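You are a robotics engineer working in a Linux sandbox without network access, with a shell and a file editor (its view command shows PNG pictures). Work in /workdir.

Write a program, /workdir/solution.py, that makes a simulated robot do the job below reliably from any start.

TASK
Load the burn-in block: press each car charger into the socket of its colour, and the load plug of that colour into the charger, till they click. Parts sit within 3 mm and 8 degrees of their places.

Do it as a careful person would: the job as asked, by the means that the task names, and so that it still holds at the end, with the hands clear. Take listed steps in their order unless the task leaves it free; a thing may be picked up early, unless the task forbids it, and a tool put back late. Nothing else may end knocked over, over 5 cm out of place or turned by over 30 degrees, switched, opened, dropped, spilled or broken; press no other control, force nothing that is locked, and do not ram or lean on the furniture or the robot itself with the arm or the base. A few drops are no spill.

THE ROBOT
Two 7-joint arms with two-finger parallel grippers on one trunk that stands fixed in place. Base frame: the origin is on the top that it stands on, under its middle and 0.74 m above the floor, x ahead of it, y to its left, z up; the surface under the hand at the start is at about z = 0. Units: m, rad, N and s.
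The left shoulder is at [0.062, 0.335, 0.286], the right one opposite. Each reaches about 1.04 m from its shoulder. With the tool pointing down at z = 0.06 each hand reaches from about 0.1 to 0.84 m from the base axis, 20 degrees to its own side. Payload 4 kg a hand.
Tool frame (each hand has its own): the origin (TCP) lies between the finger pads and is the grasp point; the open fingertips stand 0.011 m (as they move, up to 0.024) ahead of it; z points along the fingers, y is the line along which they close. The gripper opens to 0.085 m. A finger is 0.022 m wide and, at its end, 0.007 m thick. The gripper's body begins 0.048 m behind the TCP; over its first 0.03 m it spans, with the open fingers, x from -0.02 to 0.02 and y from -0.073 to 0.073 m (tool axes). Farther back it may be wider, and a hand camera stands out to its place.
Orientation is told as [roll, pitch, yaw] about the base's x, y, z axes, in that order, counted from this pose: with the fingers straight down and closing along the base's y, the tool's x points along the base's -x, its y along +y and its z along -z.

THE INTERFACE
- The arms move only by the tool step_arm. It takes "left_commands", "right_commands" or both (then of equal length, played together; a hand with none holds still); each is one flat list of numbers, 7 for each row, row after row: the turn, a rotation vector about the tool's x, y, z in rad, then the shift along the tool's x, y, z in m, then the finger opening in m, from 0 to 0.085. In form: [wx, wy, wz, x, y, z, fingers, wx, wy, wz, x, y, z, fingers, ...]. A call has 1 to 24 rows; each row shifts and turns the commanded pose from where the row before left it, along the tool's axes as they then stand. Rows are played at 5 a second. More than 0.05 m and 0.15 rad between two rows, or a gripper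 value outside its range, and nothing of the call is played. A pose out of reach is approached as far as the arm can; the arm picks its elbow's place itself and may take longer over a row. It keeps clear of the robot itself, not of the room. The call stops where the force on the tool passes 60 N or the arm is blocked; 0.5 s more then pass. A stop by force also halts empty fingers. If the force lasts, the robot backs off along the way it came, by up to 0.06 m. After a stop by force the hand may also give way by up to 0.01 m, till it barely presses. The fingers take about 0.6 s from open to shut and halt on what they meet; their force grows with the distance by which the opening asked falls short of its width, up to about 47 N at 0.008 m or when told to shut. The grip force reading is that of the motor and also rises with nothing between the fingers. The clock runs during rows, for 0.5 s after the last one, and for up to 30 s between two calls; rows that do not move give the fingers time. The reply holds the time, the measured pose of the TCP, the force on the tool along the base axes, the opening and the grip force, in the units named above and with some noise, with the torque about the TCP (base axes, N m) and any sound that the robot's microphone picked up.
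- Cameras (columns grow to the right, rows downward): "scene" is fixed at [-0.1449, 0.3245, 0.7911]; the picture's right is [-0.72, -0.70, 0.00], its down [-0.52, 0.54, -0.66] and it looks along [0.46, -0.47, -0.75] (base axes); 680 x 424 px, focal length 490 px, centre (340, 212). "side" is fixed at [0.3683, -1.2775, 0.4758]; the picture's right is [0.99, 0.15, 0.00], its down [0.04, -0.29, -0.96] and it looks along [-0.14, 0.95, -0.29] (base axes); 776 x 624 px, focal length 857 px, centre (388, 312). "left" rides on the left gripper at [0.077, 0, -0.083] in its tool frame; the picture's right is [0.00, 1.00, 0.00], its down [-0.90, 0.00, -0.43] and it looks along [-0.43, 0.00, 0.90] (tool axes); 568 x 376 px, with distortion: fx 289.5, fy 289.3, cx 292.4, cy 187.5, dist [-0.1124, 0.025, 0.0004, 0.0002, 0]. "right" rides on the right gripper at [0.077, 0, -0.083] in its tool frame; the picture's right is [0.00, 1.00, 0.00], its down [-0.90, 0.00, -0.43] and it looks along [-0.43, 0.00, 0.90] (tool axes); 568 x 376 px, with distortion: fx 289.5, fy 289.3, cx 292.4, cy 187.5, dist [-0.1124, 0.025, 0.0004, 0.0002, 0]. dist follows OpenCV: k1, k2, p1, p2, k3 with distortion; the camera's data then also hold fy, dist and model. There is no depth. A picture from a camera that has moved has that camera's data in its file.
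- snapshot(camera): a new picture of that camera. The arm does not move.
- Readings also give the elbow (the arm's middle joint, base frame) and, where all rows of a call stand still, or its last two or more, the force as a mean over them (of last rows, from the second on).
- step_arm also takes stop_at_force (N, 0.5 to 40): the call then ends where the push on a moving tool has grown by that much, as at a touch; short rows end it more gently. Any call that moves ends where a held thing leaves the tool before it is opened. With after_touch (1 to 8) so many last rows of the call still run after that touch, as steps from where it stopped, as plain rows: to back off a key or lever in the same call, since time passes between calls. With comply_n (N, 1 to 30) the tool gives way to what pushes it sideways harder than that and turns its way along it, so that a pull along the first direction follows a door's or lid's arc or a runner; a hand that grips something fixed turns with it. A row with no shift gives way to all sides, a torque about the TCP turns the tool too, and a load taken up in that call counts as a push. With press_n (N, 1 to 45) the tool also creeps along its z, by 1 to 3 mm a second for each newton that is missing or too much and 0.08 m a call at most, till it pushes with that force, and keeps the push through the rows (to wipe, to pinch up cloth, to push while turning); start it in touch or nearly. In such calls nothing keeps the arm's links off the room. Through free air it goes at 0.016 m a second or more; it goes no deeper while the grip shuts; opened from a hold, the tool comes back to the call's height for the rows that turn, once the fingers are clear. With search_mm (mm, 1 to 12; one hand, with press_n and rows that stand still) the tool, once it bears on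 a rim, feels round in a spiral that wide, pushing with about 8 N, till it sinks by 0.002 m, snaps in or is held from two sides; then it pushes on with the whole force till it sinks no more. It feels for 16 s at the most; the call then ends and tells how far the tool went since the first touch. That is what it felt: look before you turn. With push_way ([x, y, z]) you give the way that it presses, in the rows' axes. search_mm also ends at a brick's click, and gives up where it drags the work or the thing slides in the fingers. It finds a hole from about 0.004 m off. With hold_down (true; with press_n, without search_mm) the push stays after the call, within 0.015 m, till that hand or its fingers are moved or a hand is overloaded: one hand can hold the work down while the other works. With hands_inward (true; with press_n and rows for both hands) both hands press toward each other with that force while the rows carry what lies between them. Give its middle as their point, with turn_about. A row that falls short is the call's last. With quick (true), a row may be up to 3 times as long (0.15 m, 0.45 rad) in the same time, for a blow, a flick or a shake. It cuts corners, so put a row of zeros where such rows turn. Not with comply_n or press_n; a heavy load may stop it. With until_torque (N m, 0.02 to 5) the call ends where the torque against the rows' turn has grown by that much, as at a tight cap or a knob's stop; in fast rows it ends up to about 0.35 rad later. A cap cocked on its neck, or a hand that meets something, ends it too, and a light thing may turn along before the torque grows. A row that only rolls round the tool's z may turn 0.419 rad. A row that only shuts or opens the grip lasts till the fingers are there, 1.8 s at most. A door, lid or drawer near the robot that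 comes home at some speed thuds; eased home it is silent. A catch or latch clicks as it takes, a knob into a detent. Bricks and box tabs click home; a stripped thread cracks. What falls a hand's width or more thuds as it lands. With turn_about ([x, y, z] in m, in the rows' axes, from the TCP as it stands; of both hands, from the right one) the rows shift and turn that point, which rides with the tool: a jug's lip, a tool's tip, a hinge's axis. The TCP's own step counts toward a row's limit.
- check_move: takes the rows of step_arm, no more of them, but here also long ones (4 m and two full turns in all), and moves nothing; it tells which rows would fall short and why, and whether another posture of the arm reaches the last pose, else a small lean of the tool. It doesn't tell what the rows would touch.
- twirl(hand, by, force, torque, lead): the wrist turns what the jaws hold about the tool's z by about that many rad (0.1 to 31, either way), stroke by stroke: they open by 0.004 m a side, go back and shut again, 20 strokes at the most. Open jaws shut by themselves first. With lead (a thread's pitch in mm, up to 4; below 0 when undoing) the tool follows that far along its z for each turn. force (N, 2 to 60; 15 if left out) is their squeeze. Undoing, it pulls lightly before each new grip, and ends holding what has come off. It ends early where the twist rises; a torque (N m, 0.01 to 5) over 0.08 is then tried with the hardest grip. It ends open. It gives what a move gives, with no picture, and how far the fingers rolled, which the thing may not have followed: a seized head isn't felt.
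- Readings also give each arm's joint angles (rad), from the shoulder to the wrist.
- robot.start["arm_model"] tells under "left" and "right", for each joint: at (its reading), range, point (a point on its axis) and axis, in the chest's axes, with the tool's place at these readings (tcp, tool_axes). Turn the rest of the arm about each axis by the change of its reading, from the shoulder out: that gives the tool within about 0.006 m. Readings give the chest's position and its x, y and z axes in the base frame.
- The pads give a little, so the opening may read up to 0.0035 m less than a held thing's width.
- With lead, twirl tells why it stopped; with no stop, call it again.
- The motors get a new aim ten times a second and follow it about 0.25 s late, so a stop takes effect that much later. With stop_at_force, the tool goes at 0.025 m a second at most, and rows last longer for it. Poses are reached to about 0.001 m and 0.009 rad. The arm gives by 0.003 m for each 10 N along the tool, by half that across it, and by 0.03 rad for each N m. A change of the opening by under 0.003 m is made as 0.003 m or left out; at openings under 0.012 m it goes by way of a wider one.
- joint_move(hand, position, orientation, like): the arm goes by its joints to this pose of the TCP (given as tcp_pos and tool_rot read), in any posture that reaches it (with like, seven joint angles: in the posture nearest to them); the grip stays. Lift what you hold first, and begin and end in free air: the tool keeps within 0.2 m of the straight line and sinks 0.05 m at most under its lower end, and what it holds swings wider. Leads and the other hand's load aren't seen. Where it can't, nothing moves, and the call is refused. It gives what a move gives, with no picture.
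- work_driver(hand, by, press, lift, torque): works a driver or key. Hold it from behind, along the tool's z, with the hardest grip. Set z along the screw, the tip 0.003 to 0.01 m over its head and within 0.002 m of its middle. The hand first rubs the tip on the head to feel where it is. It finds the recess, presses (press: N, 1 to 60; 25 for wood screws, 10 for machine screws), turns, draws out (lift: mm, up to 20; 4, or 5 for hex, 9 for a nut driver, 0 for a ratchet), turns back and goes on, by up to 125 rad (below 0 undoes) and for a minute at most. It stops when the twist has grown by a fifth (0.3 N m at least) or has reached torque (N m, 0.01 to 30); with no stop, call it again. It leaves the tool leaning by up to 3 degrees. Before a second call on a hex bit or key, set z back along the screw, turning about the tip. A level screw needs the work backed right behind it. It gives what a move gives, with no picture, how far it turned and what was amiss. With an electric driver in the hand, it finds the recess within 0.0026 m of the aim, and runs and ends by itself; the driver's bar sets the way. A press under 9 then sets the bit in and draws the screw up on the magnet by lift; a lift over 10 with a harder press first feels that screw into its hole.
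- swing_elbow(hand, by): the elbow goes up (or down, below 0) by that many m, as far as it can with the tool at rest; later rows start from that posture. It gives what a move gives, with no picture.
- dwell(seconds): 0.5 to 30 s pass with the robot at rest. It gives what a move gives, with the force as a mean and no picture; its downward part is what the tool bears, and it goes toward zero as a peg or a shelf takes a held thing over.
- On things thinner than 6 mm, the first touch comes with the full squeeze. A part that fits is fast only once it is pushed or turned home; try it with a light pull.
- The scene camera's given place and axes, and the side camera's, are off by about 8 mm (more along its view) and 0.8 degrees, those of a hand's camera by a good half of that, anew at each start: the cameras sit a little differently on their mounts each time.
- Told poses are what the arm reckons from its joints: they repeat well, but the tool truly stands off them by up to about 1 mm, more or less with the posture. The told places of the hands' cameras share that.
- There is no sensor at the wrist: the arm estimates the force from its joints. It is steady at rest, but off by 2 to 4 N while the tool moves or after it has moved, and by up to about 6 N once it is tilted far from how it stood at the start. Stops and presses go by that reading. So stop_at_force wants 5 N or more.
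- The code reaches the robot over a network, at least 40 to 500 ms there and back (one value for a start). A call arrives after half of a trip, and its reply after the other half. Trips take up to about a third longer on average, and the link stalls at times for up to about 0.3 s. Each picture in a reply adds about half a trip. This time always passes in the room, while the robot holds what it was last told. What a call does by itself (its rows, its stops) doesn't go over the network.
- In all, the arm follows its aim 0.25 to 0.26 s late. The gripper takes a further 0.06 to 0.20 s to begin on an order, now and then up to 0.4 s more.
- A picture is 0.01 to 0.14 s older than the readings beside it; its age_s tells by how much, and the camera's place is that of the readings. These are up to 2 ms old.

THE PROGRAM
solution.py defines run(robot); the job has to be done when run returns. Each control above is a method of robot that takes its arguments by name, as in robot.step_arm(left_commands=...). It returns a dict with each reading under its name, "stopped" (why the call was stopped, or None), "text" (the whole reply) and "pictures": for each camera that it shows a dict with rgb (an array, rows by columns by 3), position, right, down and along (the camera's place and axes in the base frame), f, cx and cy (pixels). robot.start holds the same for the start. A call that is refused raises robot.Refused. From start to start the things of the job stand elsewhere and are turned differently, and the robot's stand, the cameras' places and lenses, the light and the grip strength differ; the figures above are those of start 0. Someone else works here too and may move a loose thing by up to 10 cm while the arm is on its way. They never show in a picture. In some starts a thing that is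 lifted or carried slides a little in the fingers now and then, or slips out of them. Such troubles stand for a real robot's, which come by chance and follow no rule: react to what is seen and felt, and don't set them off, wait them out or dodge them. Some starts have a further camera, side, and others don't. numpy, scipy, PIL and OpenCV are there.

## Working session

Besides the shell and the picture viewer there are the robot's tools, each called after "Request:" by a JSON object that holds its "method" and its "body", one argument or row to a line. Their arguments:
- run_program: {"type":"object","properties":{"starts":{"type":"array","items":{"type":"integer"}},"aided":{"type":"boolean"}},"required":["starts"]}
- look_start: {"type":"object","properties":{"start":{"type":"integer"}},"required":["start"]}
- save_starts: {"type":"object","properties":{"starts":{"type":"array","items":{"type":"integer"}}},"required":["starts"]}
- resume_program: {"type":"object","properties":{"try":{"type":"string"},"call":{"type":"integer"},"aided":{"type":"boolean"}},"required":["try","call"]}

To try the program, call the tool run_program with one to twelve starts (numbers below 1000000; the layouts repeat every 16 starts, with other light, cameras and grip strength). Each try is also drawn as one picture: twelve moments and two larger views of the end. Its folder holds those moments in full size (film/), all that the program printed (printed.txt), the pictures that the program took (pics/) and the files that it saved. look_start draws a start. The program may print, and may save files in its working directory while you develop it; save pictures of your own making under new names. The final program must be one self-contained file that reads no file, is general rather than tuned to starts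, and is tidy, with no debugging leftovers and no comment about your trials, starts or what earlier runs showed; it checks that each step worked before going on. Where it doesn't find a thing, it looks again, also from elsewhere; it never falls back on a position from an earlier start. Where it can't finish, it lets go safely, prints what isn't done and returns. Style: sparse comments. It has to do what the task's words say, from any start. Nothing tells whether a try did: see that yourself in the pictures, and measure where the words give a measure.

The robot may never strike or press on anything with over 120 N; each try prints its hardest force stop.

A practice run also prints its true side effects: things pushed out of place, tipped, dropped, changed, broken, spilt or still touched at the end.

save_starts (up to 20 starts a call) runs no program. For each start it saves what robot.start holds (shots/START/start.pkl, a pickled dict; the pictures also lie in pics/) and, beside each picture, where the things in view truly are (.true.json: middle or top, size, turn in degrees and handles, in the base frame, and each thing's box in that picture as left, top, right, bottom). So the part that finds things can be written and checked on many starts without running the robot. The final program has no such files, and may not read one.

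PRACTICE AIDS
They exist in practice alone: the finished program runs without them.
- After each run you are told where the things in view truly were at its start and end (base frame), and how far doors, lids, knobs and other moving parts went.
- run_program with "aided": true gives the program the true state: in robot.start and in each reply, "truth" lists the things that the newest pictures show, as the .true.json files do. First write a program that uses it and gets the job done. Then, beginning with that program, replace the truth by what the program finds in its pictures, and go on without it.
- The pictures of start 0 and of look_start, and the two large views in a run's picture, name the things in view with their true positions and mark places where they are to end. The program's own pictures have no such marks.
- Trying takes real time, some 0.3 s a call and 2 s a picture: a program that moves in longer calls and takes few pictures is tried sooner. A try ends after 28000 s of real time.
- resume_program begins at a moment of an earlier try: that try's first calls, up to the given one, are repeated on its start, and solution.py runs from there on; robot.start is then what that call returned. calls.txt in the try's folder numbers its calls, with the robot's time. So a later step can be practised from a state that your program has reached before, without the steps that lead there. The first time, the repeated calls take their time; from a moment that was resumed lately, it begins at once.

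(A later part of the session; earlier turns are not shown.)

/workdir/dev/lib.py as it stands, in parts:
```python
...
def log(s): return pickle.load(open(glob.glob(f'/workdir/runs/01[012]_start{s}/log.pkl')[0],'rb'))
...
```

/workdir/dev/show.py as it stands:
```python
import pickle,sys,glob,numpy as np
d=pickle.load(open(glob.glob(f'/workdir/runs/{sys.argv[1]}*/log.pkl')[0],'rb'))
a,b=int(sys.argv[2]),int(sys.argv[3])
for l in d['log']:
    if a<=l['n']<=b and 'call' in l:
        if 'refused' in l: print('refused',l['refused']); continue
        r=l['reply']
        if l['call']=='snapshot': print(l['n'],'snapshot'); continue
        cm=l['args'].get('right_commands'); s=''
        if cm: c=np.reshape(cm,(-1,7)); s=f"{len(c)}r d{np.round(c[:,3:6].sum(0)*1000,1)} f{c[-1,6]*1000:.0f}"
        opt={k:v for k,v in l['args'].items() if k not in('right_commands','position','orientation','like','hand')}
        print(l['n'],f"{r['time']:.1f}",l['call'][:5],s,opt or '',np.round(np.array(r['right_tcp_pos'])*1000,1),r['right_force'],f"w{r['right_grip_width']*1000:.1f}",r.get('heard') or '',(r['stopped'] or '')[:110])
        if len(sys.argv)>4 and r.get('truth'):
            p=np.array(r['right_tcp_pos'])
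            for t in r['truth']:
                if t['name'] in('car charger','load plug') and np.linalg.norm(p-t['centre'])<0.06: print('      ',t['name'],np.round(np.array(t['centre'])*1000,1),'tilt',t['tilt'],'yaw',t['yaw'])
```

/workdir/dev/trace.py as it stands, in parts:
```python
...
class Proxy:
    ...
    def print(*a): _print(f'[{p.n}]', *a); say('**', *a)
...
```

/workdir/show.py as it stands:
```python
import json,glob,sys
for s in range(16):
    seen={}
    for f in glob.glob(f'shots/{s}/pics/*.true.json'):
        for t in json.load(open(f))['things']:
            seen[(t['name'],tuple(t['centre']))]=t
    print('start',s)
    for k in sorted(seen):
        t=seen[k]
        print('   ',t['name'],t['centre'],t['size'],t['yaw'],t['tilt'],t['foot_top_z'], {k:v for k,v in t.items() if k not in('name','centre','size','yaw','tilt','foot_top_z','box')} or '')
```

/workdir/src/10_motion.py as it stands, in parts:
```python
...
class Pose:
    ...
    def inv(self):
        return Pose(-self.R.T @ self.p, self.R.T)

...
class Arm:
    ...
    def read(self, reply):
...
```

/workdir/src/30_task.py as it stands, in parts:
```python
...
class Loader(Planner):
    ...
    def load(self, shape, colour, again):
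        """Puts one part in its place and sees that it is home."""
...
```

Request:
{"method": "run_program", "body": {
  "starts": [5,6,7,8,9,10,11,12],
  "aided": true
}}

```text
start 5: the program ran to its end; ended at 950 s after 467 calls; force stops 0; side effects: none; picture: runs/019_start5/film.png
truly, at the start (base frame, m): car charger middle [0.391, -0.176, 0.024], turned 165.0 degrees; load plug middle [0.18, -0.362, 0.011], turned 65.0 degrees; car charger middle [0.159, -0.135, 0.012], turned 153.0 degrees; load plug middle [0.392, -0.273, 0.018], turned 42.0 degrees; car charger middle [0.27, -0.108, 0.024], turned -4.0 degrees; load plug middle [0.323, -0.598, 0.018], turned -22.0 degrees; car charger middle [0.31, -0.062, 0.024], turned 167.0 degrees; load plug middle [0.197, -0.434, 0.017], turned -90.0 degrees; orange-sealed box middle [0.422, 0.133, 0.067], turned -90.0 degrees; blue-sealed box middle [0.364, 0.135, 0.067], turned -90.0 degrees; burn-in block middle [0.285, -0.33, 0.038], turned -90.0 degrees; red-sealed box middle [0.306, 0.133, 0.067], turned -90.0 degrees; burn-in pallet middle [0.36, -0.33, 0.019], turned -90.0 degrees; ribbed foam stand middle [0.335, 0.135, 0.017], turned -90.0 degrees; burn-in leaflet middle [0.641, -0.339, 0.133], turned -88.0 degrees; green-sealed box middle [0.248, 0.135, 0.067], turned -90.0 degrees
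truly, at the end (base frame, m): car charger middle [0.285, -0.24, 0.055], turned 90.0 degrees; load plug middle [0.285, -0.24, 0.098], turned -90.0 degrees; car charger middle [0.285, -0.3, 0.055], turned 90.0 degrees; load plug middle [0.285, -0.3, 0.098], turned -91.0 degrees; car charger middle [0.285, -0.36, 0.055], turned -88.0 degrees; load plug middle [0.285, -0.36, 0.098], turned -89.0 degrees; car charger middle [0.285, -0.42, 0.055], turned -91.0 degrees; load plug middle [0.285, -0.42, 0.098], turned -91.0 degrees; export carton left bottom flap middle [0.25, 0.565, 0.008], turned to 0.0 degrees (shut 90.0, open 0.0); export carton front bottom flap middle [0.246, 0.535, 0.002], turned to 0.0 degrees (shut 90.0, open 0.0); red tape gun middle [0.369, 0.767, 0.029], turned 5.0 degrees; export carton left wall middle [0.36, 0.565, 0.008], turned to 2.0 degrees (shut 90.0, open 0.0); export carton back bottom flap middle [0.246, 0.385, 0.011], turned to 0.0 degrees (shut 90.0, open 0.0)
truly, parts that move: export carton right wall turns from 90 (shut) to 0 (open) degrees: 2 at the start, 2 to 2 on the way, 2 at the end; export carton left wall turns from 90 (shut) to 0 (open) degrees: 2 at the start, 2 to 2 on the way, 2 at the end; export carton left top flap turns from 90 (shut) to 0 (open) degrees: 0 at the start, 0 to 0 on the way, 0 at the end; export carton back wall turns from 90 (shut) to 0 (open) degrees: 178 at the start, 178 to 178 on the way, 178 at the end; export carton back top flap turns from 90 (shut) to 0 (open) degrees: 0 at the start, 0 to 0 on the way, 0 at the end; export carton left bottom flap turns from 90 (shut) to 0 (open) degrees: 0 at the start, 0 to 0 on the way, 0 at the end; export carton front bottom flap turns from 90 (shut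) to 0 (open) degrees: 0 at the start, 0 to 0 on the way, 0 at the end; export carton back bottom flap turns from 90 (shut) to 0 (open) degrees: 0 at the start, 0 to 0 on the way, 0 at the end
[432] Retrying the yellow plug: no grip on it suits
[466] end t=950

start 6: the program ran to its end; ended at 751 s after 471 calls; force stops 0; side effects: none; picture: runs/019_start6/film.png
truly, at the start (base frame, m): car charger middle [0.393, 0.037, 0.024], turned -89.0 degrees; load plug middle [0.197, -0.15, 0.018], turned 71.0 degrees; car charger middle [0.221, 0.149, 0.024], turned 132.0 degrees; load plug middle [0.366, -0.048, 0.018], turned -87.0 degrees; car charger middle [0.269, 0.13, 0.042], turned 79.0 degrees; load plug middle [0.363, -0.357, 0.018], turned -121.0 degrees; car charger middle [0.386, 0.154, 0.024], turned -134.0 degrees; load plug middle [0.193, -0.116, 0.016], turned -55.0 degrees; burn-in block middle [0.285, -0.13, 0.038], turned -90.0 degrees; orange-sealed box middle [0.422, 0.333, 0.067], turned -90.0 degrees; burn-in pallet middle [0.36, -0.13, 0.019], turned -90.0 degrees; blue-sealed box middle [0.364, 0.335, 0.067], turned -90.0 degrees; burn-in leaflet middle [0.634, -0.098, 0.133], turned -90.0 degrees; red-sealed box middle [0.306, 0.333, 0.067], turned -90.0 degrees; ribbed foam stand middle [0.335, 0.335, 0.017], turned -90.0 degrees; green-sealed box middle [0.248, 0.335, 0.067], turned -90.0 degrees
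truly, at the end (base frame, m): car charger middle [0.285, -0.04, 0.055], turned 91.0 degrees; load plug middle [0.285, -0.04, 0.098], turned -89.0 degrees; car charger middle [0.285, -0.1, 0.055], turned 89.0 degrees; load plug middle [0.285, -0.1, 0.098], turned -89.0 degrees; car charger middle [0.285, -0.16, 0.055], turned 89.0 degrees; load plug middle [0.286, -0.16, 0.098], turned -91.0 degrees; car charger middle [0.285, -0.22, 0.055], turned -91.0 degrees; load plug middle [0.286, -0.22, 0.098], turned -91.0 degrees; export carton left bottom flap middle [0.25, 0.765, 0.008], turned to 0.0 degrees (shut 90.0, open 0.0); export carton back bottom flap middle [0.246, 0.585, 0.011], turned to 0.0 degrees (shut 90.0, open 0.0); export carton left wall middle [0.36, 0.765, 0.008], turned to 2.0 degrees (shut 90.0, open 0.0); export carton back wall middle [0.36, 0.585, 0.011], turned to 178.0 degrees (shut 90.0, open 0.0); export carton right wall middle [0.36, 0.555, 0.004], turned to 2.0 degrees (shut 90.0, open 0.0); export carton left top flap middle [0.47, 0.765, 0.008], turned to 0.0 degrees (shut 90.0, open 0.0); red tape gun middle [0.369, 0.967, 0.029], turned 5.0 degrees; export carton front top flap middle [0.474, 0.735, 0.002], turned to 0.0 degrees (shut 90.0, open 0.0)
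truly, parts that move: export carton left bottom flap turns from 90 (shut) to 0 (open) degrees: 0 at the start, 0 to 0 on the way, 0 at the end; export carton back bottom flap turns from 90 (shut) to 0 (open) degrees: 0 at the start, 0 to 0 on the way, 0 at the end; export carton left wall turns from 90 (shut) to 0 (open) degrees: 2 at the start, 2 to 2 on the way, 2 at the end; export carton back wall turns from 90 (shut) to 0 (open) degrees: 178 at the start, 178 to 178 on the way, 178 at the end; export carton right wall turns from 90 (shut) to 0 (open) degrees: 2 at the start, 2 to 2 on the way, 2 at the end; export carton left top flap turns from 90 (shut) to 0 (open) degrees: 0 at the start, 0 to 0 on the way, 0 at the end; export carton front top flap turns from 90 (shut) to 0 (open) degrees: 0 at the start, 0 to 0 on the way, 0 at the end
[247] Retrying the red plug: the grip missed
[264] Retrying the red plug: the grip missed
[332] Retrying the white plug: the grip missed
[471] end t=751

start 7: the program ran to its end; ended at 1332 s after 682 calls; force stops 0; side effects: none; picture: runs/019_start7/film.png
truly, at the start (base frame, m): car charger middle [0.336, -0.232, 0.024], turned 38.0 degrees; load plug middle [0.121, -0.153, 0.006], turned -85.0 degrees; car charger middle [0.248, 0.095, 0.024], turned -120.0 degrees; load plug middle [0.298, -0.111, 0.018], turned 173.0 degrees; car charger middle [0.159, -0.074, 0.025], turned 122.0 degrees; load plug middle [0.271, -0.398, 0.018], turned 178.0 degrees; car charger middle [0.288, 0.213, 0.012], turned -11.0 degrees; load plug middle [0.123, -0.25, 0.006], turned -44.0 degrees; burn-in leaflet middle [0.597, -0.145, 0.133], turned -89.0 degrees; orange-sealed box middle [0.372,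 0.333, 0.067], turned -90.0 degrees; blue-sealed box middle [0.314, 0.335, 0.067], turned -90.0 degrees; red-sealed box middle [0.256, 0.333, 0.067], turned -90.0 degrees; burn-in pallet middle [0.31, -0.13, 0.019], turned -90.0 degrees; ribbed foam stand middle [0.285, 0.335, 0.017], turned -90.0 degrees; burn-in block middle [0.235, -0.13, 0.038], turned -90.0 degrees; green-sealed box middle [0.198, 0.335, 0.067], turned -90.0 degrees
truly, at the end (base frame, m): car charger middle [0.235, -0.04, 0.055], turned -88.0 degrees; load plug middle [0.235, -0.039, 0.098], turned -89.0 degrees; car charger middle [0.235, -0.1, 0.055], turned 88.0 degrees; load plug middle [0.235, -0.1, 0.098], turned 89.0 degrees; car charger middle [0.235, -0.16, 0.055], turned 88.0 degrees; load plug middle [0.235, -0.16, 0.098], turned -91.0 degrees; car charger middle [0.235, -0.22, 0.055], turned 89.0 degrees; load plug middle [0.235, -0.22, 0.098], turned -90.0 degrees; export carton left bottom flap middle [0.2, 0.765, 0.008], turned to 0.0 degrees (shut 90.0, open 0.0); export carton back bottom flap middle [0.196, 0.585, 0.011], turned to 0.0 degrees (shut 90.0, open 0.0); export carton left wall middle [0.31, 0.765, 0.008], turned to 2.0 degrees (shut 90.0, open 0.0); export carton back wall middle [0.31, 0.585, 0.011], turned to 178.0 degrees (shut 90.0, open 0.0); export carton left top flap middle [0.42, 0.765, 0.008], turned to 0.0 degrees (shut 90.0, open 0.0); red tape gun middle [0.318, 0.967, 0.029], turned 5.0 degrees; export carton back top flap middle [0.424, 0.585, 0.011], turned to 0.0 degrees (shut 90.0, open 0.0); green-sealed box middle [0.198, 0.335, 0.067], turned -90.0 degrees
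truly, parts that move: export carton right top flap turns from 90 (shut) to 0 (open) degrees: -0 at the start, -0 to -0 on the way, -0 at the end; export carton back top flap turns from 90 (shut) to 0 (open) degrees: 0 at the start, 0 to 0 on the way, 0 at the end; export carton right wall turns from 90 (shut) to 0 (open) degrees: 2 at the start, 2 to 2 on the way, 2 at the end; export carton back wall turns from 90 (shut) to 0 (open) degrees: 178 at the start, 178 to 178 on the way, 178 at the end; export carton left bottom flap turns from 90 (shut) to 0 (open) degrees: 0 at the start, 0 to 0 on the way, 0 at the end; export carton back bottom flap turns from 90 (shut) to 0 (open) degrees: 0 at the start, 0 to 0 on the way, 0 at the end; export carton left wall turns from 90 (shut) to 0 (open) degrees: 2 at the start, 2 to 2 on the way, 2 at the end; export carton left top flap turns from 90 (shut) to 0 (open) degrees: 0 at the start, 0 to 0 on the way, 0 at the end
[362] Retrying the white plug: it is not in its place
[375] Retrying the white plug: there is no way to grip it
[429] Retrying the white plug: it is no longer where it was
[577] Retrying the white plug: the grip missed
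[589] Retrying the white plug: there is no way to grip it
[600] Retrying the white plug: there is no way to grip it
[616] Retrying the white plug: it is no longer where it was
[681] end t=1332

start 8: the program ran to its end; ended at 683 s after 406 calls; force stops 0; side effects: none; picture: runs/019_start8/film.png
truly, at the start (base frame, m): car charger middle [0.423, 0.03, 0.024], turned -47.0 degrees; load plug middle [0.243, -0.319, 0.018], turned -4.0 degrees; car charger middle [0.292, 0.172, 0.024], turned -180.0 degrees; load plug middle [0.382, -0.155, 0.018], turned 10.0 degrees; car charger middle [0.208, 0.014, 0.024], turned 58.0 degrees; load plug middle [0.311, -0.279, 0.018], turned -87.0 degrees; car charger middle [0.414, 0.122, 0.024], turned 77.0 degrees; load plug middle [0.206, -0.229, 0.018], turned 66.0 degrees; burn-in leaflet middle [0.641, -0.121, 0.133], turned -91.0 degrees; burn-in pallet middle [0.36, -0.13, 0.019], turned -90.0 degrees; burn-in block middle [0.285, -0.13, 0.038], turned -90.0 degrees; red-sealed box middle [0.306, 0.333, 0.067], turned -90.0 degrees; blue-sealed box middle [0.364, 0.335, 0.067], turned -90.0 degrees; green-sealed box middle [0.248, 0.335, 0.067], turned -90.0 degrees; orange-sealed box middle [0.422, 0.333, 0.067], turned -90.0 degrees; ribbed foam stand middle [0.335, 0.335, 0.017], turned -90.0 degrees
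truly, at the end (base frame, m): car charger middle [0.285, -0.04, 0.055], turned -91.0 degrees; load plug middle [0.285, -0.04, 0.098], turned 89.0 degrees; car charger middle [0.285, -0.1, 0.055], turned 92.0 degrees; load plug middle [0.285, -0.1, 0.098], turned -89.0 degrees; car charger middle [0.285, -0.16, 0.055], turned -91.0 degrees; load plug middle [0.285, -0.16, 0.098], turned -90.0 degrees; car charger middle [0.285, -0.22, 0.055], turned 91.0 degrees; load plug middle [0.285, -0.22, 0.098], turned -90.0 degrees; export carton left bottom flap middle [0.25, 0.765, 0.008], turned to 0.0 degrees (shut 90.0, open 0.0); export carton back bottom flap middle [0.246, 0.585, 0.011], turned to 0.0 degrees (shut 90.0, open 0.0); export carton right bottom flap middle [0.25, 0.555, 0.004], turned to -0.0 degrees (shut 90.0, open 0.0); export carton left wall middle [0.36, 0.765, 0.008], turned to 2.0 degrees (shut 90.0, open 0.0); export carton back wall middle [0.36, 0.585, 0.011], turned to 178.0 degrees (shut 90.0, open 0.0); export carton right wall middle [0.36, 0.555, 0.004], turned to 2.0 degrees (shut 90.0, open 0.0); export carton left top flap middle [0.47, 0.765, 0.008], turned to 0.0 degrees (shut 90.0, open 0.0); red tape gun middle [0.369, 0.967, 0.029], turned 5.0 degrees
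truly, parts that move: export carton right wall turns from 90 (shut) to 0 (open) degrees: 2 at the start, 2 to 2 on the way, 2 at the end; export carton back wall turns from 90 (shut) to 0 (open) degrees: 178 at the start, 178 to 178 on the way, 178 at the end; export carton back bottom flap turns from 90 (shut) to 0 (open) degrees: 0 at the start, 0 to 0 on the way, 0 at the end; export carton right bottom flap turns from 90 (shut) to 0 (open) degrees: -0 at the start, -0 to -0 on the way, -0 at the end; export carton left wall turns from 90 (shut) to 0 (open) degrees: 2 at the start, 2 to 2 on the way, 2 at the end; export carton left bottom flap turns from 90 (shut) to 0 (open) degrees: 0 at the start, 0 to 0 on the way, 0 at the end; export carton left top flap turns from 90 (shut) to 0 (open) degrees: 0 at the start, 0 to 0 on the way, 0 at the end; export carton front top flap turns from 90 (shut) to 0 (open) degrees: 0 at the start, 0 to 0 on the way, 0 at the end
[404] end t=682

start 9: the program ran to its end; ended at 883 s after 502 calls; force stops 0; side effects: none; picture: runs/019_start9/film.png
truly, at the start (base frame, m): car charger middle [0.399, -0.354, 0.024], turned -109.0 degrees; load plug middle [0.229, -0.468, 0.018], turned -117.0 degrees; car charger middle [0.062, -0.139, 0.012], turned -32.0 degrees; load plug middle [0.353, -0.281, 0.018], turned 141.0 degrees; car charger middle [0.135, -0.399, 0.012], turned 74.0 degrees; load plug middle [0.374, -0.507, 0.018], turned 51.0 degrees; car charger middle [0.439, -0.002, 0.024], turned 164.0 degrees; load plug middle [0.176, -0.542, 0.006], turned 80.0 degrees; burn-in leaflet middle [0.646, -0.295, 0.133], turned -90.0 degrees; orange-sealed box middle [0.422, 0.183, 0.067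], turned -90.0 degrees; burn-in pallet middle [0.36, -0.28, 0.019], turned -90.0 degrees; blue-sealed box middle [0.364, 0.185, 0.067], turned -90.0 degrees; burn-in block middle [0.285, -0.28, 0.038], turned -90.0 degrees; red-sealed box middle [0.306, 0.183, 0.067], turned -90.0 degrees; ribbed foam stand middle [0.335, 0.185, 0.017], turned -90.0 degrees
truly, at the end (base frame, m): car charger middle [0.285, -0.19, 0.055], turned 91.0 degrees; load plug middle [0.285, -0.19, 0.098], turned -89.0 degrees; car charger middle [0.285, -0.25, 0.055], turned -87.0 degrees; load plug middle [0.285, -0.25, 0.098], turned -88.0 degrees; car charger middle [0.285, -0.31, 0.055], turned 92.0 degrees; load plug middle [0.285, -0.31, 0.098], turned -89.0 degrees; car charger middle [0.285, -0.37, 0.055], turned -90.0 degrees; load plug middle [0.285, -0.37, 0.098], turned -90.0 degrees; export carton left bottom flap middle [0.25, 0.615, 0.008], turned to 0.0 degrees (shut 90.0, open 0.0); export carton front bottom flap middle [0.246, 0.585, 0.002], turned to 0.0 degrees (shut 90.0, open 0.0); export carton left wall middle [0.36, 0.615, 0.008], turned to 2.0 degrees (shut 90.0, open 0.0); red tape gun middle [0.369, 0.817, 0.029], turned 5.0 degrees; export carton back bottom flap middle [0.246, 0.435, 0.011], turned to 0.0 degrees (shut 90.0, open 0.0); export carton left top flap middle [0.47, 0.615, 0.008], turned to 0.0 degrees (shut 90.0, open 0.0)
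truly, parts that move: export carton right wall turns from 90 (shut) to 0 (open) degrees: 2 at the start, 2 to 2 on the way, 2 at the end; export carton right top flap turns from 90 (shut) to 0 (open) degrees: -0 at the start, -0 to -0 on the way, -0 at the end; export carton back wall turns from 90 (shut) to 0 (open) degrees: 178 at the start, 178 to 178 on the way, 178 at the end; export carton left wall turns from 90 (shut) to 0 (open) degrees: 2 at the start, 2 to 2 on the way, 2 at the end; export carton back top flap turns from 90 (shut) to 0 (open) degrees: 0 at the start, 0 to 0 on the way, 0 at the end; export carton left top flap turns from 90 (shut) to 0 (open) degrees: 0 at the start, 0 to 0 on the way, 0 at the end; export carton left bottom flap turns from 90 (shut) to 0 (open) degrees: 0 at the start, 0 to 0 on the way, 0 at the end; export carton front bottom flap turns from 90 (shut) to 0 (open) degrees: 0 at the start, 0 to 0 on the way, 0 at the end
[189] Retrying the blue charger: no grip on it suits
[219] Retrying the blue charger: it is not in its place
[245] [245] STOP step_arm stopped in row 5 (right hand): the held thing left the tool; the commanded pose is now the measured one
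[245] Retrying the blue charger: it slipped in the fingers
[501] end t=883

start 10: the program ran to its end; ended at 904 s after 428 calls; force stops 0; side effects: none; picture: runs/019_start10/film.png
truly, at the start (base frame, m): car charger middle [0.428, -0.058, 0.024], turned 34.0 degrees; load plug middle [0.185, -0.204, 0.006], turned -17.0 degrees; car charger middle [0.269, 0.167, 0.024], turned -115.0 degrees; load plug middle [0.43, -0.323, 0.018], turned 116.0 degrees; car charger middle [0.22, 0.094, 0.024], turned 115.0 degrees; load plug middle [0.384, -0.432, 0.018], turned 159.0 degrees; car charger middle [0.435, 0.171, 0.024], turned -155.0 degrees; load plug middle [0.215, -0.131, 0.018], turned -144.0 degrees; burn-in leaflet middle [0.632, -0.135, 0.133], turned -90.0 degrees; burn-in pallet middle [0.36, -0.13, 0.019], turned -90.0 degrees; orange-sealed box middle [0.422, 0.333, 0.067], turned -90.0 degrees; burn-in block middle [0.285, -0.13, 0.038], turned -90.0 degrees; blue-sealed box middle [0.364, 0.335, 0.067], turned -90.0 degrees; red-sealed box middle [0.306, 0.333, 0.067], turned -90.0 degrees; green-sealed box middle [0.248, 0.335, 0.067], turned -90.0 degrees; ribbed foam stand middle [0.335, 0.335, 0.017], turned -90.0 degrees
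truly, at the end (base frame, m): car charger middle [0.285, -0.04, 0.055], turned -90.0 degrees; load plug middle [0.285, -0.04, 0.098], turned -90.0 degrees; car charger middle [0.285, -0.1, 0.055], turned 92.0 degrees; load plug middle [0.285, -0.1, 0.098], turned -89.0 degrees; car charger middle [0.285, -0.16, 0.055], turned 91.0 degrees; load plug middle [0.286, -0.16, 0.098], turned -89.0 degrees; car charger middle [0.285, -0.22, 0.055], turned 91.0 degrees; load plug middle [0.285, -0.22, 0.098], turned -89.0 degrees; export carton back bottom flap middle [0.246, 0.585, 0.011], turned to 0.0 degrees (shut 90.0, open 0.0); export carton right bottom flap middle [0.25, 0.555, 0.004], turned to -0.0 degrees (shut 90.0, open 0.0); export carton left wall middle [0.36, 0.765, 0.008], turned to 2.0 degrees (shut 90.0, open 0.0); export carton back wall middle [0.36, 0.585, 0.011], turned to 178.0 degrees (shut 90.0, open 0.0); export carton right wall middle [0.36, 0.555, 0.004], turned to 2.0 degrees (shut 90.0, open 0.0); export carton left top flap middle [0.47, 0.765, 0.008], turned to 0.0 degrees (shut 90.0, open 0.0); red tape gun middle [0.368, 0.967, 0.029], turned 5.0 degrees; export carton front top flap middle [0.474, 0.735, 0.002], turned to 0.0 degrees (shut 90.0, open 0.0)
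truly, parts that move: export carton back wall turns from 90 (shut) to 0 (open) degrees: 178 at the start, 178 to 178 on the way, 178 at the end; export carton right wall turns from 90 (shut) to 0 (open) degrees: 2 at the start, 2 to 2 on the way, 2 at the end; export carton back top flap turns from 90 (shut) to 0 (open) degrees: 0 at the start, 0 to 0 on the way, 0 at the end; export carton right top flap turns from 90 (shut) to 0 (open) degrees: -0 at the start, -0 to -0 on the way, -0 at the end; export carton back bottom flap turns from 90 (shut) to 0 (open) degrees: 0 at the start, 0 to 0 on the way, 0 at the end; export carton right bottom flap turns from 90 (shut) to 0 (open) degrees: -0 at the start, -0 to -0 on the way, -0 at the end; export carton left wall turns from 90 (shut) to 0 (open) degrees: 2 at the start, 2 to 2 on the way, 2 at the end; export carton left top flap turns from 90 (shut) to 0 (open) degrees: 0 at the start, 0 to 0 on the way, 0 at the end
[338] Retrying the blue plug: it is not in its place
[427] end t=903

start 11: the program ran to its end; ended at 1000 s after 521 calls; force stops 0; side effects: none; picture: runs/019_start11/film.png
truly, at the start (base frame, m): car charger middle [0.426, 0.073, 0.024], turned 140.0 degrees; load plug middle [0.201, -0.374, 0.018], turned 23.0 degrees; car charger middle [0.174, 0.093, 0.012], turned 179.0 degrees; load plug middle [0.324, -0.283, 0.021], turned 6.0 degrees; car charger middle [0.131, -0.204, 0.012], turned 30.0 degrees; load plug middle [0.314, -0.453, 0.012], turned -169.0 degrees; car charger middle [0.371, 0.227, 0.012], turned 74.0 degrees; load plug middle [0.215, -0.304, 0.018], turned -164.0 degrees; orange-sealed box middle [0.422, 0.333, 0.067], turned -90.0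 degrees; blue-sealed box middle [0.364, 0.335, 0.067], turned -90.0 degrees; red-sealed box middle [0.306, 0.333, 0.067], turned -90.0 degrees; ribbed foam stand middle [0.335, 0.335, 0.017], turned -90.0 degrees; green-sealed box middle [0.248, 0.335, 0.067], turned -90.0 degrees; burn-in block middle [0.285, -0.13, 0.038], turned -90.0 degrees; burn-in leaflet middle [0.64, -0.154, 0.133], turned -91.0 degrees; burn-in pallet middle [0.36, -0.13, 0.019], turned -90.0 degrees
truly, at the end (base frame, m): car charger middle [0.285, -0.04, 0.055], turned -86.0 degrees; load plug middle [0.285, -0.04, 0.098], turned -87.0 degrees; car charger middle [0.285, -0.1, 0.055], turned 88.0 degrees; load plug middle [0.286, -0.099, 0.098], turned -93.0 degrees; car charger middle [0.285, -0.16, 0.055], turned -88.0 degrees; load plug middle [0.285, -0.159, 0.098], turned -87.0 degrees; car charger middle [0.285, -0.22, 0.055], turned -88.0 degrees; load plug middle [0.285, -0.219, 0.098], turned -87.0 degrees; export carton left bottom flap middle [0.25, 0.765, 0.008], turned to 0.0 degrees (shut 90.0, open 0.0); export carton back bottom flap middle [0.246, 0.585, 0.011], turned to 0.0 degrees (shut 90.0, open 0.0); export carton left wall middle [0.36, 0.765, 0.008], turned to 2.0 degrees (shut 90.0, open 0.0); export carton back wall middle [0.36, 0.585, 0.011], turned to 178.0 degrees (shut 90.0, open 0.0); export carton right wall middle [0.36, 0.555, 0.004], turned to 2.0 degrees (shut 90.0, open 0.0); export carton left top flap middle [0.47, 0.765, 0.008], turned to 0.0 degrees (shut 90.0, open 0.0); red tape gun middle [0.369, 0.967, 0.029], turned 5.0 degrees
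truly, parts that move: export carton back wall turns from 90 (shut) to 0 (open) degrees: 178 at the start, 178 to 178 on the way, 178 at the end; export carton right wall turns from 90 (shut) to 0 (open) degrees: 2 at the start, 2 to 2 on the way, 2 at the end; export carton right top flap turns from 90 (shut) to 0 (open) degrees: -0 at the start, -0 to -0 on the way, -0 at the end; export carton back top flap turns from 90 (shut) to 0 (open) degrees: 0 at the start, 0 to 0 on the way, 0 at the end; export carton back bottom flap turns from 90 (shut) to 0 (open) degrees: 0 at the start, 0 to 0 on the way, 0 at the end; export carton left bottom flap turns from 90 (shut) to 0 (open) degrees: 0 at the start, 0 to 0 on the way, 0 at the end; export carton left wall turns from 90 (shut) to 0 (open) degrees: 2 at the start, 2 to 2 on the way, 2 at the end; export carton left top flap turns from 90 (shut) to 0 (open) degrees: 0 at the start, 0 to 0 on the way, 0 at the end
[321] Retrying the white plug: the grip missed
[339] Retrying the white plug: the grip missed
[356] Retrying the white plug: it did not click home
[483] Retrying the white plug: it is no longer where it was
[521] end t=1000

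start 12: the program ran to its end; ended at 707 s after 396 calls; force stops 0; side effects: none; picture: runs/019_start12/film.png
truly, at the start (base frame, m): car charger middle [0.402, -0.078, 0.024], turned -15.0 degrees; load plug middle [0.192, -0.503, 0.006], turned -172.0 degrees; car charger middle [0.202, 0.177, 0.012], turned -85.0 degrees; load plug middle [0.415, -0.228, 0.018], turned -149.0 degrees; car charger middle [0.179, 0.053, 0.012], turned -173.0 degrees; load plug middle [0.424, -0.428, 0.018], turned 24.0 degrees; car charger middle [0.335, 0.14, 0.02], turned 138.0 degrees; load plug middle [0.248, -0.476, 0.018], turned -6.0 degrees; burn-in leaflet middle [0.643, -0.203, 0.133], turned -88.0 degrees; burn-in block middle [0.285, -0.18, 0.038], turned -90.0 degrees; burn-in pallet middle [0.36, -0.18, 0.019], turned -90.0 degrees; orange-sealed box middle [0.422, 0.283, 0.067], turned -90.0 degrees; blue-sealed box middle [0.364, 0.285, 0.067], turned -90.0 degrees; red-sealed box middle [0.306, 0.283, 0.067], turned -90.0 degrees; green-sealed box middle [0.248, 0.285, 0.067], turned -90.0 degrees; ribbed foam stand middle [0.335, 0.285, 0.017], turned -90.0 degrees
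truly, at the end (base frame, m): car charger middle [0.285, -0.09, 0.055], turned -90.0 degrees; load plug middle [0.285, -0.09, 0.098], turned -89.0 degrees; car charger middle [0.285, -0.15, 0.055], turned -90.0 degrees; load plug middle [0.285, -0.15, 0.098], turned -89.0 degrees; car charger middle [0.285, -0.21, 0.055], turned -91.0 degrees; load plug middle [0.285, -0.209, 0.098], turned -91.0 degrees; car charger middle [0.285, -0.27, 0.055], turned -91.0 degrees; load plug middle [0.285, -0.269, 0.098], turned -91.0 degrees; export carton left bottom flap middle [0.25, 0.715, 0.008], turned to 0.0 degrees (shut 90.0, open 0.0); export carton front bottom flap middle [0.246, 0.685, 0.002], turned to 0.0 degrees (shut 90.0, open 0.0); export carton back bottom flap middle [0.246, 0.535, 0.011], turned to 0.0 degrees (shut 90.0, open 0.0); export carton left wall middle [0.36, 0.715, 0.008], turned to 2.0 degrees (shut 90.0, open 0.0); export carton right bottom flap middle [0.25, 0.505, 0.004], turned to -0.0 degrees (shut 90.0, open 0.0); export carton back wall middle [0.36, 0.535, 0.011], turned to 178.0 degrees (shut 90.0, open 0.0); red tape gun middle [0.368, 0.917, 0.029], turned 5.0 degrees; export carton right wall middle [0.36, 0.505, 0.004], turned to 2.0 degrees (shut 90.0, open 0.0)
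truly, parts that move: export carton back wall turns from 90 (shut) to 0 (open) degrees: 178 at the start, 178 to 178 on the way, 178 at the end; export carton right wall turns from 90 (shut) to 0 (open) degrees: 2 at the start, 2 to 2 on the way, 2 at the end; export carton back top flap turns from 90 (shut) to 0 (open) degrees: 0 at the start, 0 to 0 on the way, 0 at the end; export carton right top flap turns from 90 (shut) to 0 (open) degrees: -0 at the start, -0 to -0 on the way, -0 at the end; export carton back bottom flap turns from 90 (shut) to 0 (open) degrees: 0 at the start, 0 to 0 on the way, 0 at the end; export carton left bottom flap turns from 90 (shut) to 0 (open) degrees: 0 at the start, 0 to 0 on the way, 0 at the end; export carton front bottom flap turns from 90 (shut) to 0 (open) degrees: 0 at the start, 0 to 0 on the way, 0 at the end; export carton left wall turns from 90 (shut) to 0 (open) degrees: 2 at the start, 2 to 2 on the way, 2 at the end
[306] Retrying the white plug: it is no longer where it was
[396] end t=706
```

```bash
cd /workdir; cp -r src /tmp/src_v2; python dev/sum.py 019
```

```text
== 019_start10
   [103 t241] turned 0.93 -4.4deg
   [330 t705] pressed False 9.6:3 8.4:6 8.2:13 8.0:21 7.8:28 7.5:35 5.7:38 3.3:40 0.8:39 -0.9:42 -3.7:40 -10.2:32 side [20.  0.]
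   ** Retrying the blue plug: it is not in its place
   ** end t=903
   peaks [28, 27, 26, 28, 18, 18, 16, 18]
== 019_start11
   [246 t478] turned 0.81 -3.5deg
   [312 t604] study white plug n3 m0.88 free-6 sure (325.0,-281.9,24.5) true load plug(-1.0,-1.1,-3.5) tilt 97
   [316 t628] check m0.41 moved 4.9
   ** Retrying the white plug: the grip missed
   [325 t645] plug m0.42 (-0.4,-0.4,-0.4)
   [327 t649] plug m0.42 (-0.8,-0.4,-1.6)
   [331 t655] study white plug n2 m0.85 free-8 sure (333.9,-281.7,29.5) true load plug(0.1,0.7,-8.5) tilt 97
   ** Retrying the white plug: the grip missed
   [343 t675] plug m0.46 (-0.2,-0.2,-2.9)
   [350 t686] pressed False -2.9:2 -5.5:1 -8.8:0 side [1. 1.]
   [356 t694] plug m0.33 (-0.1,0.1,-4.1)
   ** Retrying the white plug: it did not click home
   [465 t895] check m0.85 moved 3.8
   [480 t919] study white plug n1 m0.85 flat sure (411.7,-279.6,18.0) true load plug(-0.7,-4.4,-0.0) tilt 90
   [483 t925] check m0.74 moved 7.0
   ** Retrying the white plug: it is no longer where it was
   [519 t993] plug m0.49 (-0.0,0.7,-0.8)
   ** end t=1000
   peaks [31, 38, 38, 20, 22, 18, 16, 18]
== 019_start12
   [279 t508] pressed False 11.3:4 11.2:13 10.7:19 10.2:24 10.1:29 10.0:31 side [-2. -3.]
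   [286 t515] pressed False 10.3:3 10.2:10 10.1:18 10.2:25 10.2:30 side [-0. -4.]
   [306 t542] check m0.74 moved 8.2
   ** Retrying the white plug: it is no longer where it was
   [310 t548] plug m0.36 (0.3,0.3,-1.6)
   [312 t550] plug m0.41 (0.9,0.4,-3.1)
   ** end t=706
   peaks [21, 21, 21, 17, 20, 22, 20, 18]
== 019_start5
   [312 t609] check m0.56 moved 0.9
   [334 t650] plug m0.49 (0.2,0.2,0.1)
   ** Retrying the yellow plug: no grip on it suits
   ** end t=950
   peaks [21, 24, 31, 22, 18, 20, 17, 19]
== 019_start6
   ** Retrying the red plug: the grip missed
   ** Retrying the red plug: the grip missed
   ** Retrying the white plug: the grip missed
   ** end t=751
   peaks [37, 27, 25, 18, 9, 14, 18, 14]
== 019_start7
   [354 t665] pressed False 10.2:2 8.2:5 8.0:13 7.6:21 7.4:29 7.2:34 6.8:41 4.3:42 1.8:43 -1.7:42 -5.9:38 -10.2:33 side [15. -6.]
   [360 t673] plug m0.44 (0.1,-0.1,-12.5)
   [362 t676] plug m0.34 (0.2,0.1,-10.5)
   ** Retrying the white plug: it is not in its place
   ** Retrying the white plug: there is no way to grip it
   [378 t712] plug m0.34 (0.4,0.2,-1.5)
   [380 t714] plug m0.32 (0.8,0.3,-2.8)
   [426 t813] study white plug n3 m0.74 free-5 ? (295.8,-68.8,25.2) true load plug(3.2,9.8,-3.2) tilt 90
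   [429 t818] check m0.46 moved 7.3
   ** Retrying the white plug: it is no longer where it was
   [486 t919] plan left s 3.0 w20+16 lean12v tool-in-part (-0.0,21.3,2.7)
   [498 t956] check m0.91 moved 5.9
   [569 t1084] study white plug n3 m0.61 free-0 ? (450.5,4.6,17.0) None
   ** Retrying the white plug: the grip missed
   ** Retrying the white plug: there is no way to grip it
   ** Retrying the white plug: there is no way to grip it
   [616 t1206] check m0.50 moved 9.0
   ** Retrying the white plug: it is no longer where it was
   ** end t=1332
   peaks [39, 25, 26, 30, 18, 16, 21, 14]
== 019_start8
   [104 t198] turned 0.90 -4.0deg
   [246 t419] pressed False 13.1:9 13.0:17 12.6:25 12.6:28 12.5:29 12.5:32 side [-3. -3.]
   [253 t426] pressed False 12.8:8 13.0:16 12.9:25 12.9:28 12.8:30 side [-2. -2.]
   ** end t=682
   peaks [37, 18, 25, 31, 24, 23, 26, 17]
== 019_start9
   [38 t101] hover red charger w25.7 err (2.3,-0.9,-3.2) tilt 2 yaw 161.0
   ** Retrying the blue charger: no grip on it suits
   [194 t336] slot 0.49 (-2.5,-5.0,104.3) -3.1deg
   [196 t340] slot 0.56 (1.5,4.5,74.7) 58.4deg
   [209 t366] hover blue charger w26.0 err (-24.9,-3.3,3.2) tilt 37 yaw 110.0
   ** Retrying the blue charger: it is not in its place
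   [224 t389] slot 0.48 (-2.2,-5.0,104.1) -3.1deg
   ** Retrying the blue charger: it slipped in the fingers
   ** end t=883
   peaks [29, 24, 20, 16, 18, 22, 12, 13]
```

```bash
cd /workdir && p(){ echo "== $1"; awk -v a=$2 -v b=$3 '{n=substr($1,2)+0; if(n>=a&&n<=b)print}' runs/$1/trace.txt | cut -c1-165; }; p 019_start10 305 330; p 019_start7 330 354; p 019_start12 255 294; p 019_start8 225 262
```

```text
== 019_start10
[307 t662] check m0.86 moved 0.3
[317 t685] hover blue plug w20.0 err (-1.8,-0.8,0.4) tilt 2 yaw -89.0
[318 t689] above blue plug w20.0 err (-1.5,-0.3,0.4) tilt 2 yaw -89.0
[330 t705] pressed False 9.6:3 8.4:6 8.2:13 8.0:21 7.8:28 7.5:35 5.7:38 3.3:40 0.8:39 -0.9:42 -3.7:40 -10.2:32 side [20.  0.]
== 019_start7
[330 t626] study white plug n2 m0.86 flat sure (360.3,-130.1,19.0) true load plug(0.7,0.1,-1.0) tilt 90
[330 t626] plan right D 1.2 w20+16 lean36v tool-in-part (0.0,21.0,17.1)
[333 t632] check m0.94 moved 0.4
[341 t649] hover white plug w20.0 err (-1.4,0.8,0.1) tilt 0 yaw -91.0
[342 t652] above white plug w20.0 err (-1.0,0.7,0.3) tilt 0 yaw -91.0
[354 t665] pressed False 10.2:2 8.2:5 8.0:13 7.6:21 7.4:29 7.2:34 6.8:41 4.3:42 1.8:43 -1.7:42 -5.9:38 -10.2:33 side [15. -6.]
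== 019_start12
[259 t469] study red plug n1 m0.84 flat sure (407.6,-328.0,18.1) true load plug(1.4,-1.0,-0.1) tilt 90
[259 t469] plan right D 1.2 w20+16 lean45^ tool-in-part (-0.0,19.8,19.8)
[263 t478] check m0.98 moved 0.6
[271 t496] hover red plug w20.0 err (-0.3,-0.3,-1.3) tilt 1 yaw -90.0
[273 t501] above red plug w20.0 err (-0.4,-0.1,-0.9) tilt 1 yaw -90.0
[279 t508] pressed False 11.3:4 11.2:13 10.7:19 10.2:24 10.1:29 10.0:31 side [-2. -3.]
[281 t509] above red plug w20.0 err (-0.0,-0.6,-1.5) tilt 1 yaw -89.0
[286 t515] pressed False 10.3:3 10.2:10 10.1:18 10.2:25 10.2:30 side [-0. -4.]
[289 t518] above red plug w20.0 err (-0.6,-0.2,-1.6) tilt 1 yaw -89.0
== 019_start8
[225 t377] study red charger n3 m0.47 free71 sure (289.8,-34.7,57.1) true car charger(-4.8,-5.3,-2.1) tilt 0
[227 t381] study red plug n1 m0.88 flat sure (241.5,-319.2,17.1) true load plug(1.5,0.2,0.9) tilt 90
[227 t381] plan right D 3.2 w20+16 lean53^ slant tool-in-part (-0.0,19.2,36.0)
[230 t392] check m0.88 moved 1.7
[239 t410] hover red plug w20.0 err (-0.4,0.2,-0.1) tilt 0 yaw 89.0
[240 t413] above red plug w20.0 err (-2.1,0.3,-2.9) tilt 4 yaw 90.0
[246 t419] pressed False 13.1:9 13.0:17 12.6:25 12.6:28 12.5:29 12.5:32 side [-3. -3.]
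[248 t420] above red plug w20.0 err (-2.7,-0.3,-2.9) tilt 5 yaw 90.0
[253 t426] pressed False 12.8:8 13.0:16 12.9:25 12.9:28 12.8:30 side [-2. -2.]
[257 t429] above red plug w20.0 err (-2.2,0.2,-2.8) tilt 5 yaw 89.0
```

```bash
cd /workdir && cat > dev/p1.py <<'E'
exec(open('/workdir/dev/lib.py').read())
for f in sorted(glob.glob('/workdir/runs/01[89]*/log.pkl')):
    d=pickle.load(open(f,'rb')); truth=None; L=d['log']; out=[]
    tb=[t for t in d['start']['truth'] if t['name']=='burn-in block'][0]
    for k,l in enumerate(L):
        r=l.get('reply') or l.get('shot') or {}
        if r.get('truth'): truth=r['truth']
        if l.get('tag')=='above':
            blk=l['block']
            pose=Pose(*l['pose'])@Pose(l['held'][2],l['held'][3]).inv()
            P=min([t for t in truth if t['name']=='load plug'],key=lambda t:np.linalg.norm(t['centre']-pose.p))
            C=min([t for t in truth if t['name']=='car charger'],key=lambda t:np.linalg.norm(t['centre']-pose.p))
            pr=[x for x in L[k:] if x.get('tag')=='pressed'][0]
            ok=any(x['reply'].get('heard') for x in L[k:] if 'reply' in x and x['n']<=pr['n'])
            e=(np.array(P['centre'])-C['centre'])*1000; tz=Pose(*l['pose']).R[:,2]
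            out.append(f"{'ok  ' if ok else 'MISS'} {l['n']} d({e[0]:.0f},{e[1]:.0f}) t{P['tilt']} yaw{(P['yaw']-C['yaw']+90)%180-90:.0f} toolx{tz[0]:+.1f}")
    print(f.split('/')[-2],'blockerr',np.round((blk[0]-np.array(tb['centre'])*[1,1,0])*1000,1),' | '.join(out))
E
python dev/p1.py
```

```text
018_start0 blockerr [-0.7  0.7  0.4] ok   273 d(-1,0) t1 yaw0 toolx-0.9 | ok   300 d(-1,1) t0 yaw0 toolx-0.7 | ok   344 d(-1,0) t0 yaw0 toolx-0.8 | ok   372 d(-2,0) t0 yaw-2 toolx-0.8
018_start1 blockerr [0.4 1.4 1.1] ok   371 d(-1,0) t1 yaw0 toolx-0.8 | ok   397 d(-1,1) t0 yaw0 toolx-0.9 | MISS 446 d(0,1) t0 yaw3 toolx-0.9 | MISS 458 d(-3,0) t0 yaw2 toolx-0.9 | MISS 469 d(2,0) t0 yaw3 toolx-0.9 | ok   480 d(0,0) t1 yaw3 toolx-0.9 | ok   695 d(-1,1) t0 yaw1 toolx-0.8
019_start10 blockerr [ 0.6 -0.4  0.3] ok   258 d(0,0) t0 yaw0 toolx-0.8 | ok   288 d(0,-1) t0 yaw-1 toolx-0.9 | MISS 318 d(-1,-1) t2 yaw0 toolx-0.9 | ok   381 d(1,-1) t0 yaw0 toolx-0.9 | ok   412 d(0,-1) t0 yaw0 toolx-0.8
019_start11 blockerr [0.7 1.  0. ] ok   293 d(0,1) t1 yaw-1 toolx-0.7 | ok   392 d(0,1) t1 yaw1 toolx-0.7 | ok   441 d(0,1) t0 yaw1 toolx-0.8 | ok   506 d(0,1) t0 yaw-1 toolx-0.8
019_start12 blockerr [-1.6  0.9  0.1] MISS 273 d(-2,1) t1 yaw0 toolx-0.7 | MISS 281 d(-4,0) t1 yaw1 toolx-0.7 | ok   289 d(0,0) t1 yaw1 toolx-0.7 | ok   328 d(-1,1) t0 yaw0 toolx-0.8 | ok   353 d(-1,1) t0 yaw0 toolx-0.7 | ok   382 d(0,0) t0 yaw0 toolx-0.7
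019_start5 blockerr [-1.1  0.8  0.6] ok   291 d(-2,1) t0 yaw0 toolx-0.8 | ok   320 d(-2,1) t0 yaw0 toolx-0.7 | ok   351 d(-1,0) t0 yaw-1 toolx-0.7 | ok   453 d(-2,1) t0 yaw0 toolx-0.9
019_start6 blockerr [ 0.1 -1.1 -0.3] ok   306 d(0,-1) t0 yaw0 toolx-0.8 | ok   360 d(1,-1) t0 yaw2 toolx-0.9 | ok   405 d(0,-1) t0 yaw0 toolx-0.9 | ok   457 d(1,-1) t0 yaw0 toolx-0.9
019_start7 blockerr [-0.6 -0.   1. ] ok   297 d(-1,0) t0 yaw-1 toolx-0.9 | MISS 342 d(-2,1) t0 yaw1 toolx-0.8 | ok   468 d(-1,0) t1 yaw1 toolx-0.7 | ok   536 d(-2,0) t0 yaw1 toolx-0.9 | ok   666 d(-1,-1) t0 yaw1 toolx-0.0
019_start8 blockerr [-0.7 -1.2 -0.9] MISS 240 d(-3,-1) t4 yaw1 toolx+0.6 | MISS 248 d(-6,-1) t5 yaw1 toolx+0.6 | ok   257 d(0,-1) t5 yaw0 toolx+0.6 | ok   286 d(0,-1) t0 yaw-2 toolx-0.8 | ok   338 d(-1,0) t0 yaw1 toolx-0.9 | ok   389 d(0,-1) t0 yaw-1 toolx-0.9
019_start9 blockerr [ 0.5 -0.2  1. ] ok   410 d(-1,0) t0 yaw0 toolx-0.9 | ok   436 d(-1,0) t0 yaw-1 toolx-0.7 | ok   464 d(0,0) t1 yaw-1 toolx-0.7 | ok   489 d(0,0) t0 yaw0 toolx-0.9
```

```bash
cd /workdir && p(){ echo "== $1"; awk -v a=$2 -v b=$3 '{n=substr($1,2)+0; if(n>=a&&n<=b&&$3!="plug"&&$3!="slot")print}' runs/$1/trace.txt | cut -c1-165; }; p 019_start6 232 335;  python dev/show.py 019_start6 241 247 t;  python dev/show.py 019_start6 326 332 t; p 019_start5 360 445; p 019_start9 130 200
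```

```text
== 019_start6
[239 t371] study red plug n1 m0.94 free-12 ? (195.0,-149.0,13.7) true load plug(2.0,-1.0,4.3) tilt 90
[241 t374] study red plug n2 m0.78 flat sure (196.7,-150.5,17.7) true load plug(0.3,0.5,0.3) tilt 90
[241 t374] plan right s 2.5 w20+16 lean12v tool-in-part (0.0,21.4,5.7)
[244 t380] check m0.84 moved 1.1
[256 t397] study red plug n1 m0.98 free3 ? (192.0,-150.5,8.3) true load plug(5.0,0.5,9.7) tilt 90
[258 t400] study red plug n2 m0.81 flat sure (197.3,-151.1,17.7) true load plug(-0.3,1.1,0.3) tilt 90
[258 t400] plan right s 2.7 w20+16 lean12^ tool-in-part (-0.0,20.9,3.5)
[261 t414] check m0.88 moved 1.0
[273 t432] study red plug n1 m0.97 free-12 ? (198.4,-150.4,20.3) true load plug(-1.4,0.4,-2.3) tilt 90
[276 t436] study red plug n2 m0.90 free-5 sure (197.9,-150.8,19.0) true load plug(-0.9,0.8,-1.0) tilt 90
[276 t436] plan right s 3.3 w20+16 lean18v tool-in-part (2.2,23.8,-4.0)
[280 t446] check m0.88 moved 0.5
[295 t470] study red plug n1 m0.89 flat sure (411.3,-182.1,17.7) true load plug(-1.3,1.1,0.3) tilt 90
[295 t470] plan right D 1.2 w20+16 lean36^ tool-in-part (0.0,21.0,17.1)
[298 t475] check m0.97 moved 0.9
[305 t492] hover red plug w20.1 err (0.2,-0.2,-0.4) tilt 0 yaw -89.0
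[306 t495] above red plug w20.1 err (-0.1,-0.1,-0.5) tilt 0 yaw -89.0
[312 t501] pressed True 10.3:-1 8.6:3 8.2:7 4.9:7 2.5:6 0.7:9 side [2. 3.]
[324 t516] study white plug n1 m0.87 flat sure (365.2,-48.9,17.7) true load plug(0.8,0.9,0.3) tilt 90
[324 t516] plan right s 2.1 w20+16 lean0v tool-in-part (0.0,19.0,2.5)
[327 t520] check m0.85 moved 0.4
241 snapshot
242 377.9 joint   [ 202.3 -152.2  109.4] [-0.1, 1.6, 0.8] w85.1  
243 379.5 step_ 3r d[0. 0. 0.] f36  [ 202.  -152.3  109. ] [0.7, 1.8, 1.2] w36.3  
244 snapshot
245 381.9 step_ 4r d[ 8.3 -0.4 44.2] f36 {'stop_at_force': 15} [ 201.4 -151.4   64. ] [0.8, 2.4, -0.7] w36.3  
       load plug [ 197. -150.   18.] tilt 90 yaw 71.0
246 383.9 step_ 6r d[ 5.2 -0.  24.5] f36 {'stop_at_force': 10} [ 200.9 -151.7   42.8] [-0.8, 0.1, 2.4] w36.3  stopped in row 6 (right hand): the force on the tool changed by as much as was asked; the commanded pose now l
       load plug [ 197. -150.   18.] tilt 90 yaw 71.0
       load plug [ 193. -116.   15.] tilt 109 yaw -55.0
247 385.5 step_ 5r d[-14.5  -0.3 -68.5] f36  [ 201.4 -150.9  112.9] [-0.1, 1.3, -0.2] w36.3  
326 520.4 step_ 3r d[0. 0. 0.] f36  [362.5 -49.3 107. ] [2.0, 0.7, -1.2] w36.0  
327 snapshot
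328 522.8 step_ 4r d[-0.   0.2 45. ] f36 {'stop_at_force': 15} [363.  -49.   61.6] [0.9, 1.9, -0.9] w36.0  
329 524.4 step_ 5r d[-0.  0. 25.] f36 {'stop_at_force': 10} [362.7 -49.4  36.9] [1.3, 1.1, 0.3] w36.0  
330 525.9 step_ 3r d[0. 0. 0.] f0  [362.6 -49.5  36.7] [1.4, 1.0, 0.3] w0.0  
331 527.5 step_ 3r d[0. 0. 0.] f30  [362.6 -49.5  36.6] [1.2, 1.0, 0.3] w30.0  
332 529.0 step_ 5r d[  0.  -0. -70.] f30  [362.7 -49.  107.7] [1.3, 2.8, -1.4] w30.0  
== 019_start5
[376 t743] study yellow plug n1 m0.98 free-33 ? (195.2,-430.4,11.7) true load plug(0.8,-3.6,5.3) tilt 123
[378 t746] study yellow plug n2 m0.91 free-35 sure (195.4,-433.3,17.2) true load plug(0.6,-0.7,-0.2) tilt 123
[378 t746] plan right s 3.5 w20+16 lean18^ tool-in-part (2.7,18.4,0.2)
[381 t757] check m0.87 moved 0.6
[397 t806] study yellow plug n1 m0.96 free66 ? (414.0,-443.2,62.1) None
[401 t813] study yellow plug n2 m0.80 flat sure (408.5,-428.2,18.6) true load plug(0.5,-0.8,-0.6) tilt 90
[401 t813] plan right s 2.3 w20+16 lean0^ tool-in-part (0.0,19.0,2.5)
[404 t823] check m0.88 moved 0.3
[418 t864] study yellow plug n1 m0.87 flat sure (409.9,-428.6,18.6) true load plug(1.1,-0.4,-0.6) tilt 90
[418 t864] plan right s 2.1 w20+16 lean0v tool-in-part (0.0,19.0,2.5)
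[421 t868] check m0.88 moved 0.3
[440 t898] study yellow plug n1 m0.94 flat sure (443.8,-429.0,18.6) true load plug(1.2,-1.0,-0.6) tilt 90
[440 t898] plan right D 1.6 w20+16 lean25^ tool-in-part (0.0,21.7,15.3)
[443 t908] check m0.96 moved 0.6
== 019_start9
[132 t239] pressed True 18.5:5 15.5:5 15.0:9 13.8:18 13.0:24 7.9:16 4.8:17 1.8:18 -1.4:17 side [-4. -2.]
[140 t250] study blue charger n1 m0.95 flat sure (135.0,-399.0,13.3) true car charger(0.0,-0.0,-1.3) tilt 85
[140 t250] plan right s 3.1 w26+16 lean36v tool-in-part (-0.0,14.7,10.8)
[143 t254] check m0.93 moved 0.6
[158 t279] study blue charger n1 m0.95 flat sure (403.9,-376.9,25.3) true car charger(0.1,-0.1,-1.3) tilt 85
[158 t279] plan right s 2.3 w26+16 lean0v tool-in-part (-0.0,15.4,20.3)
[161 t285] check m0.96 moved 0.7
[175 t306] study blue charger n1 m0.87 flat sure (407.4,-384.2,25.3) true car charger(-0.4,0.2,-1.3) tilt 85
[175 t306] plan right s 2.3 w26+16 lean0v tool-in-part (-0.0,15.4,20.3)
[178 t312] check m0.88 moved 0.1
[199 t344] study blue charger n1 m0.94 flat sure (411.2,-379.1,25.3) true car charger(-0.2,0.1,-1.3) tilt 85
[199 t344] plan right D 1.6 w26+16 lean27^ tool-in-part (-2.8,15.7,26.7)
```

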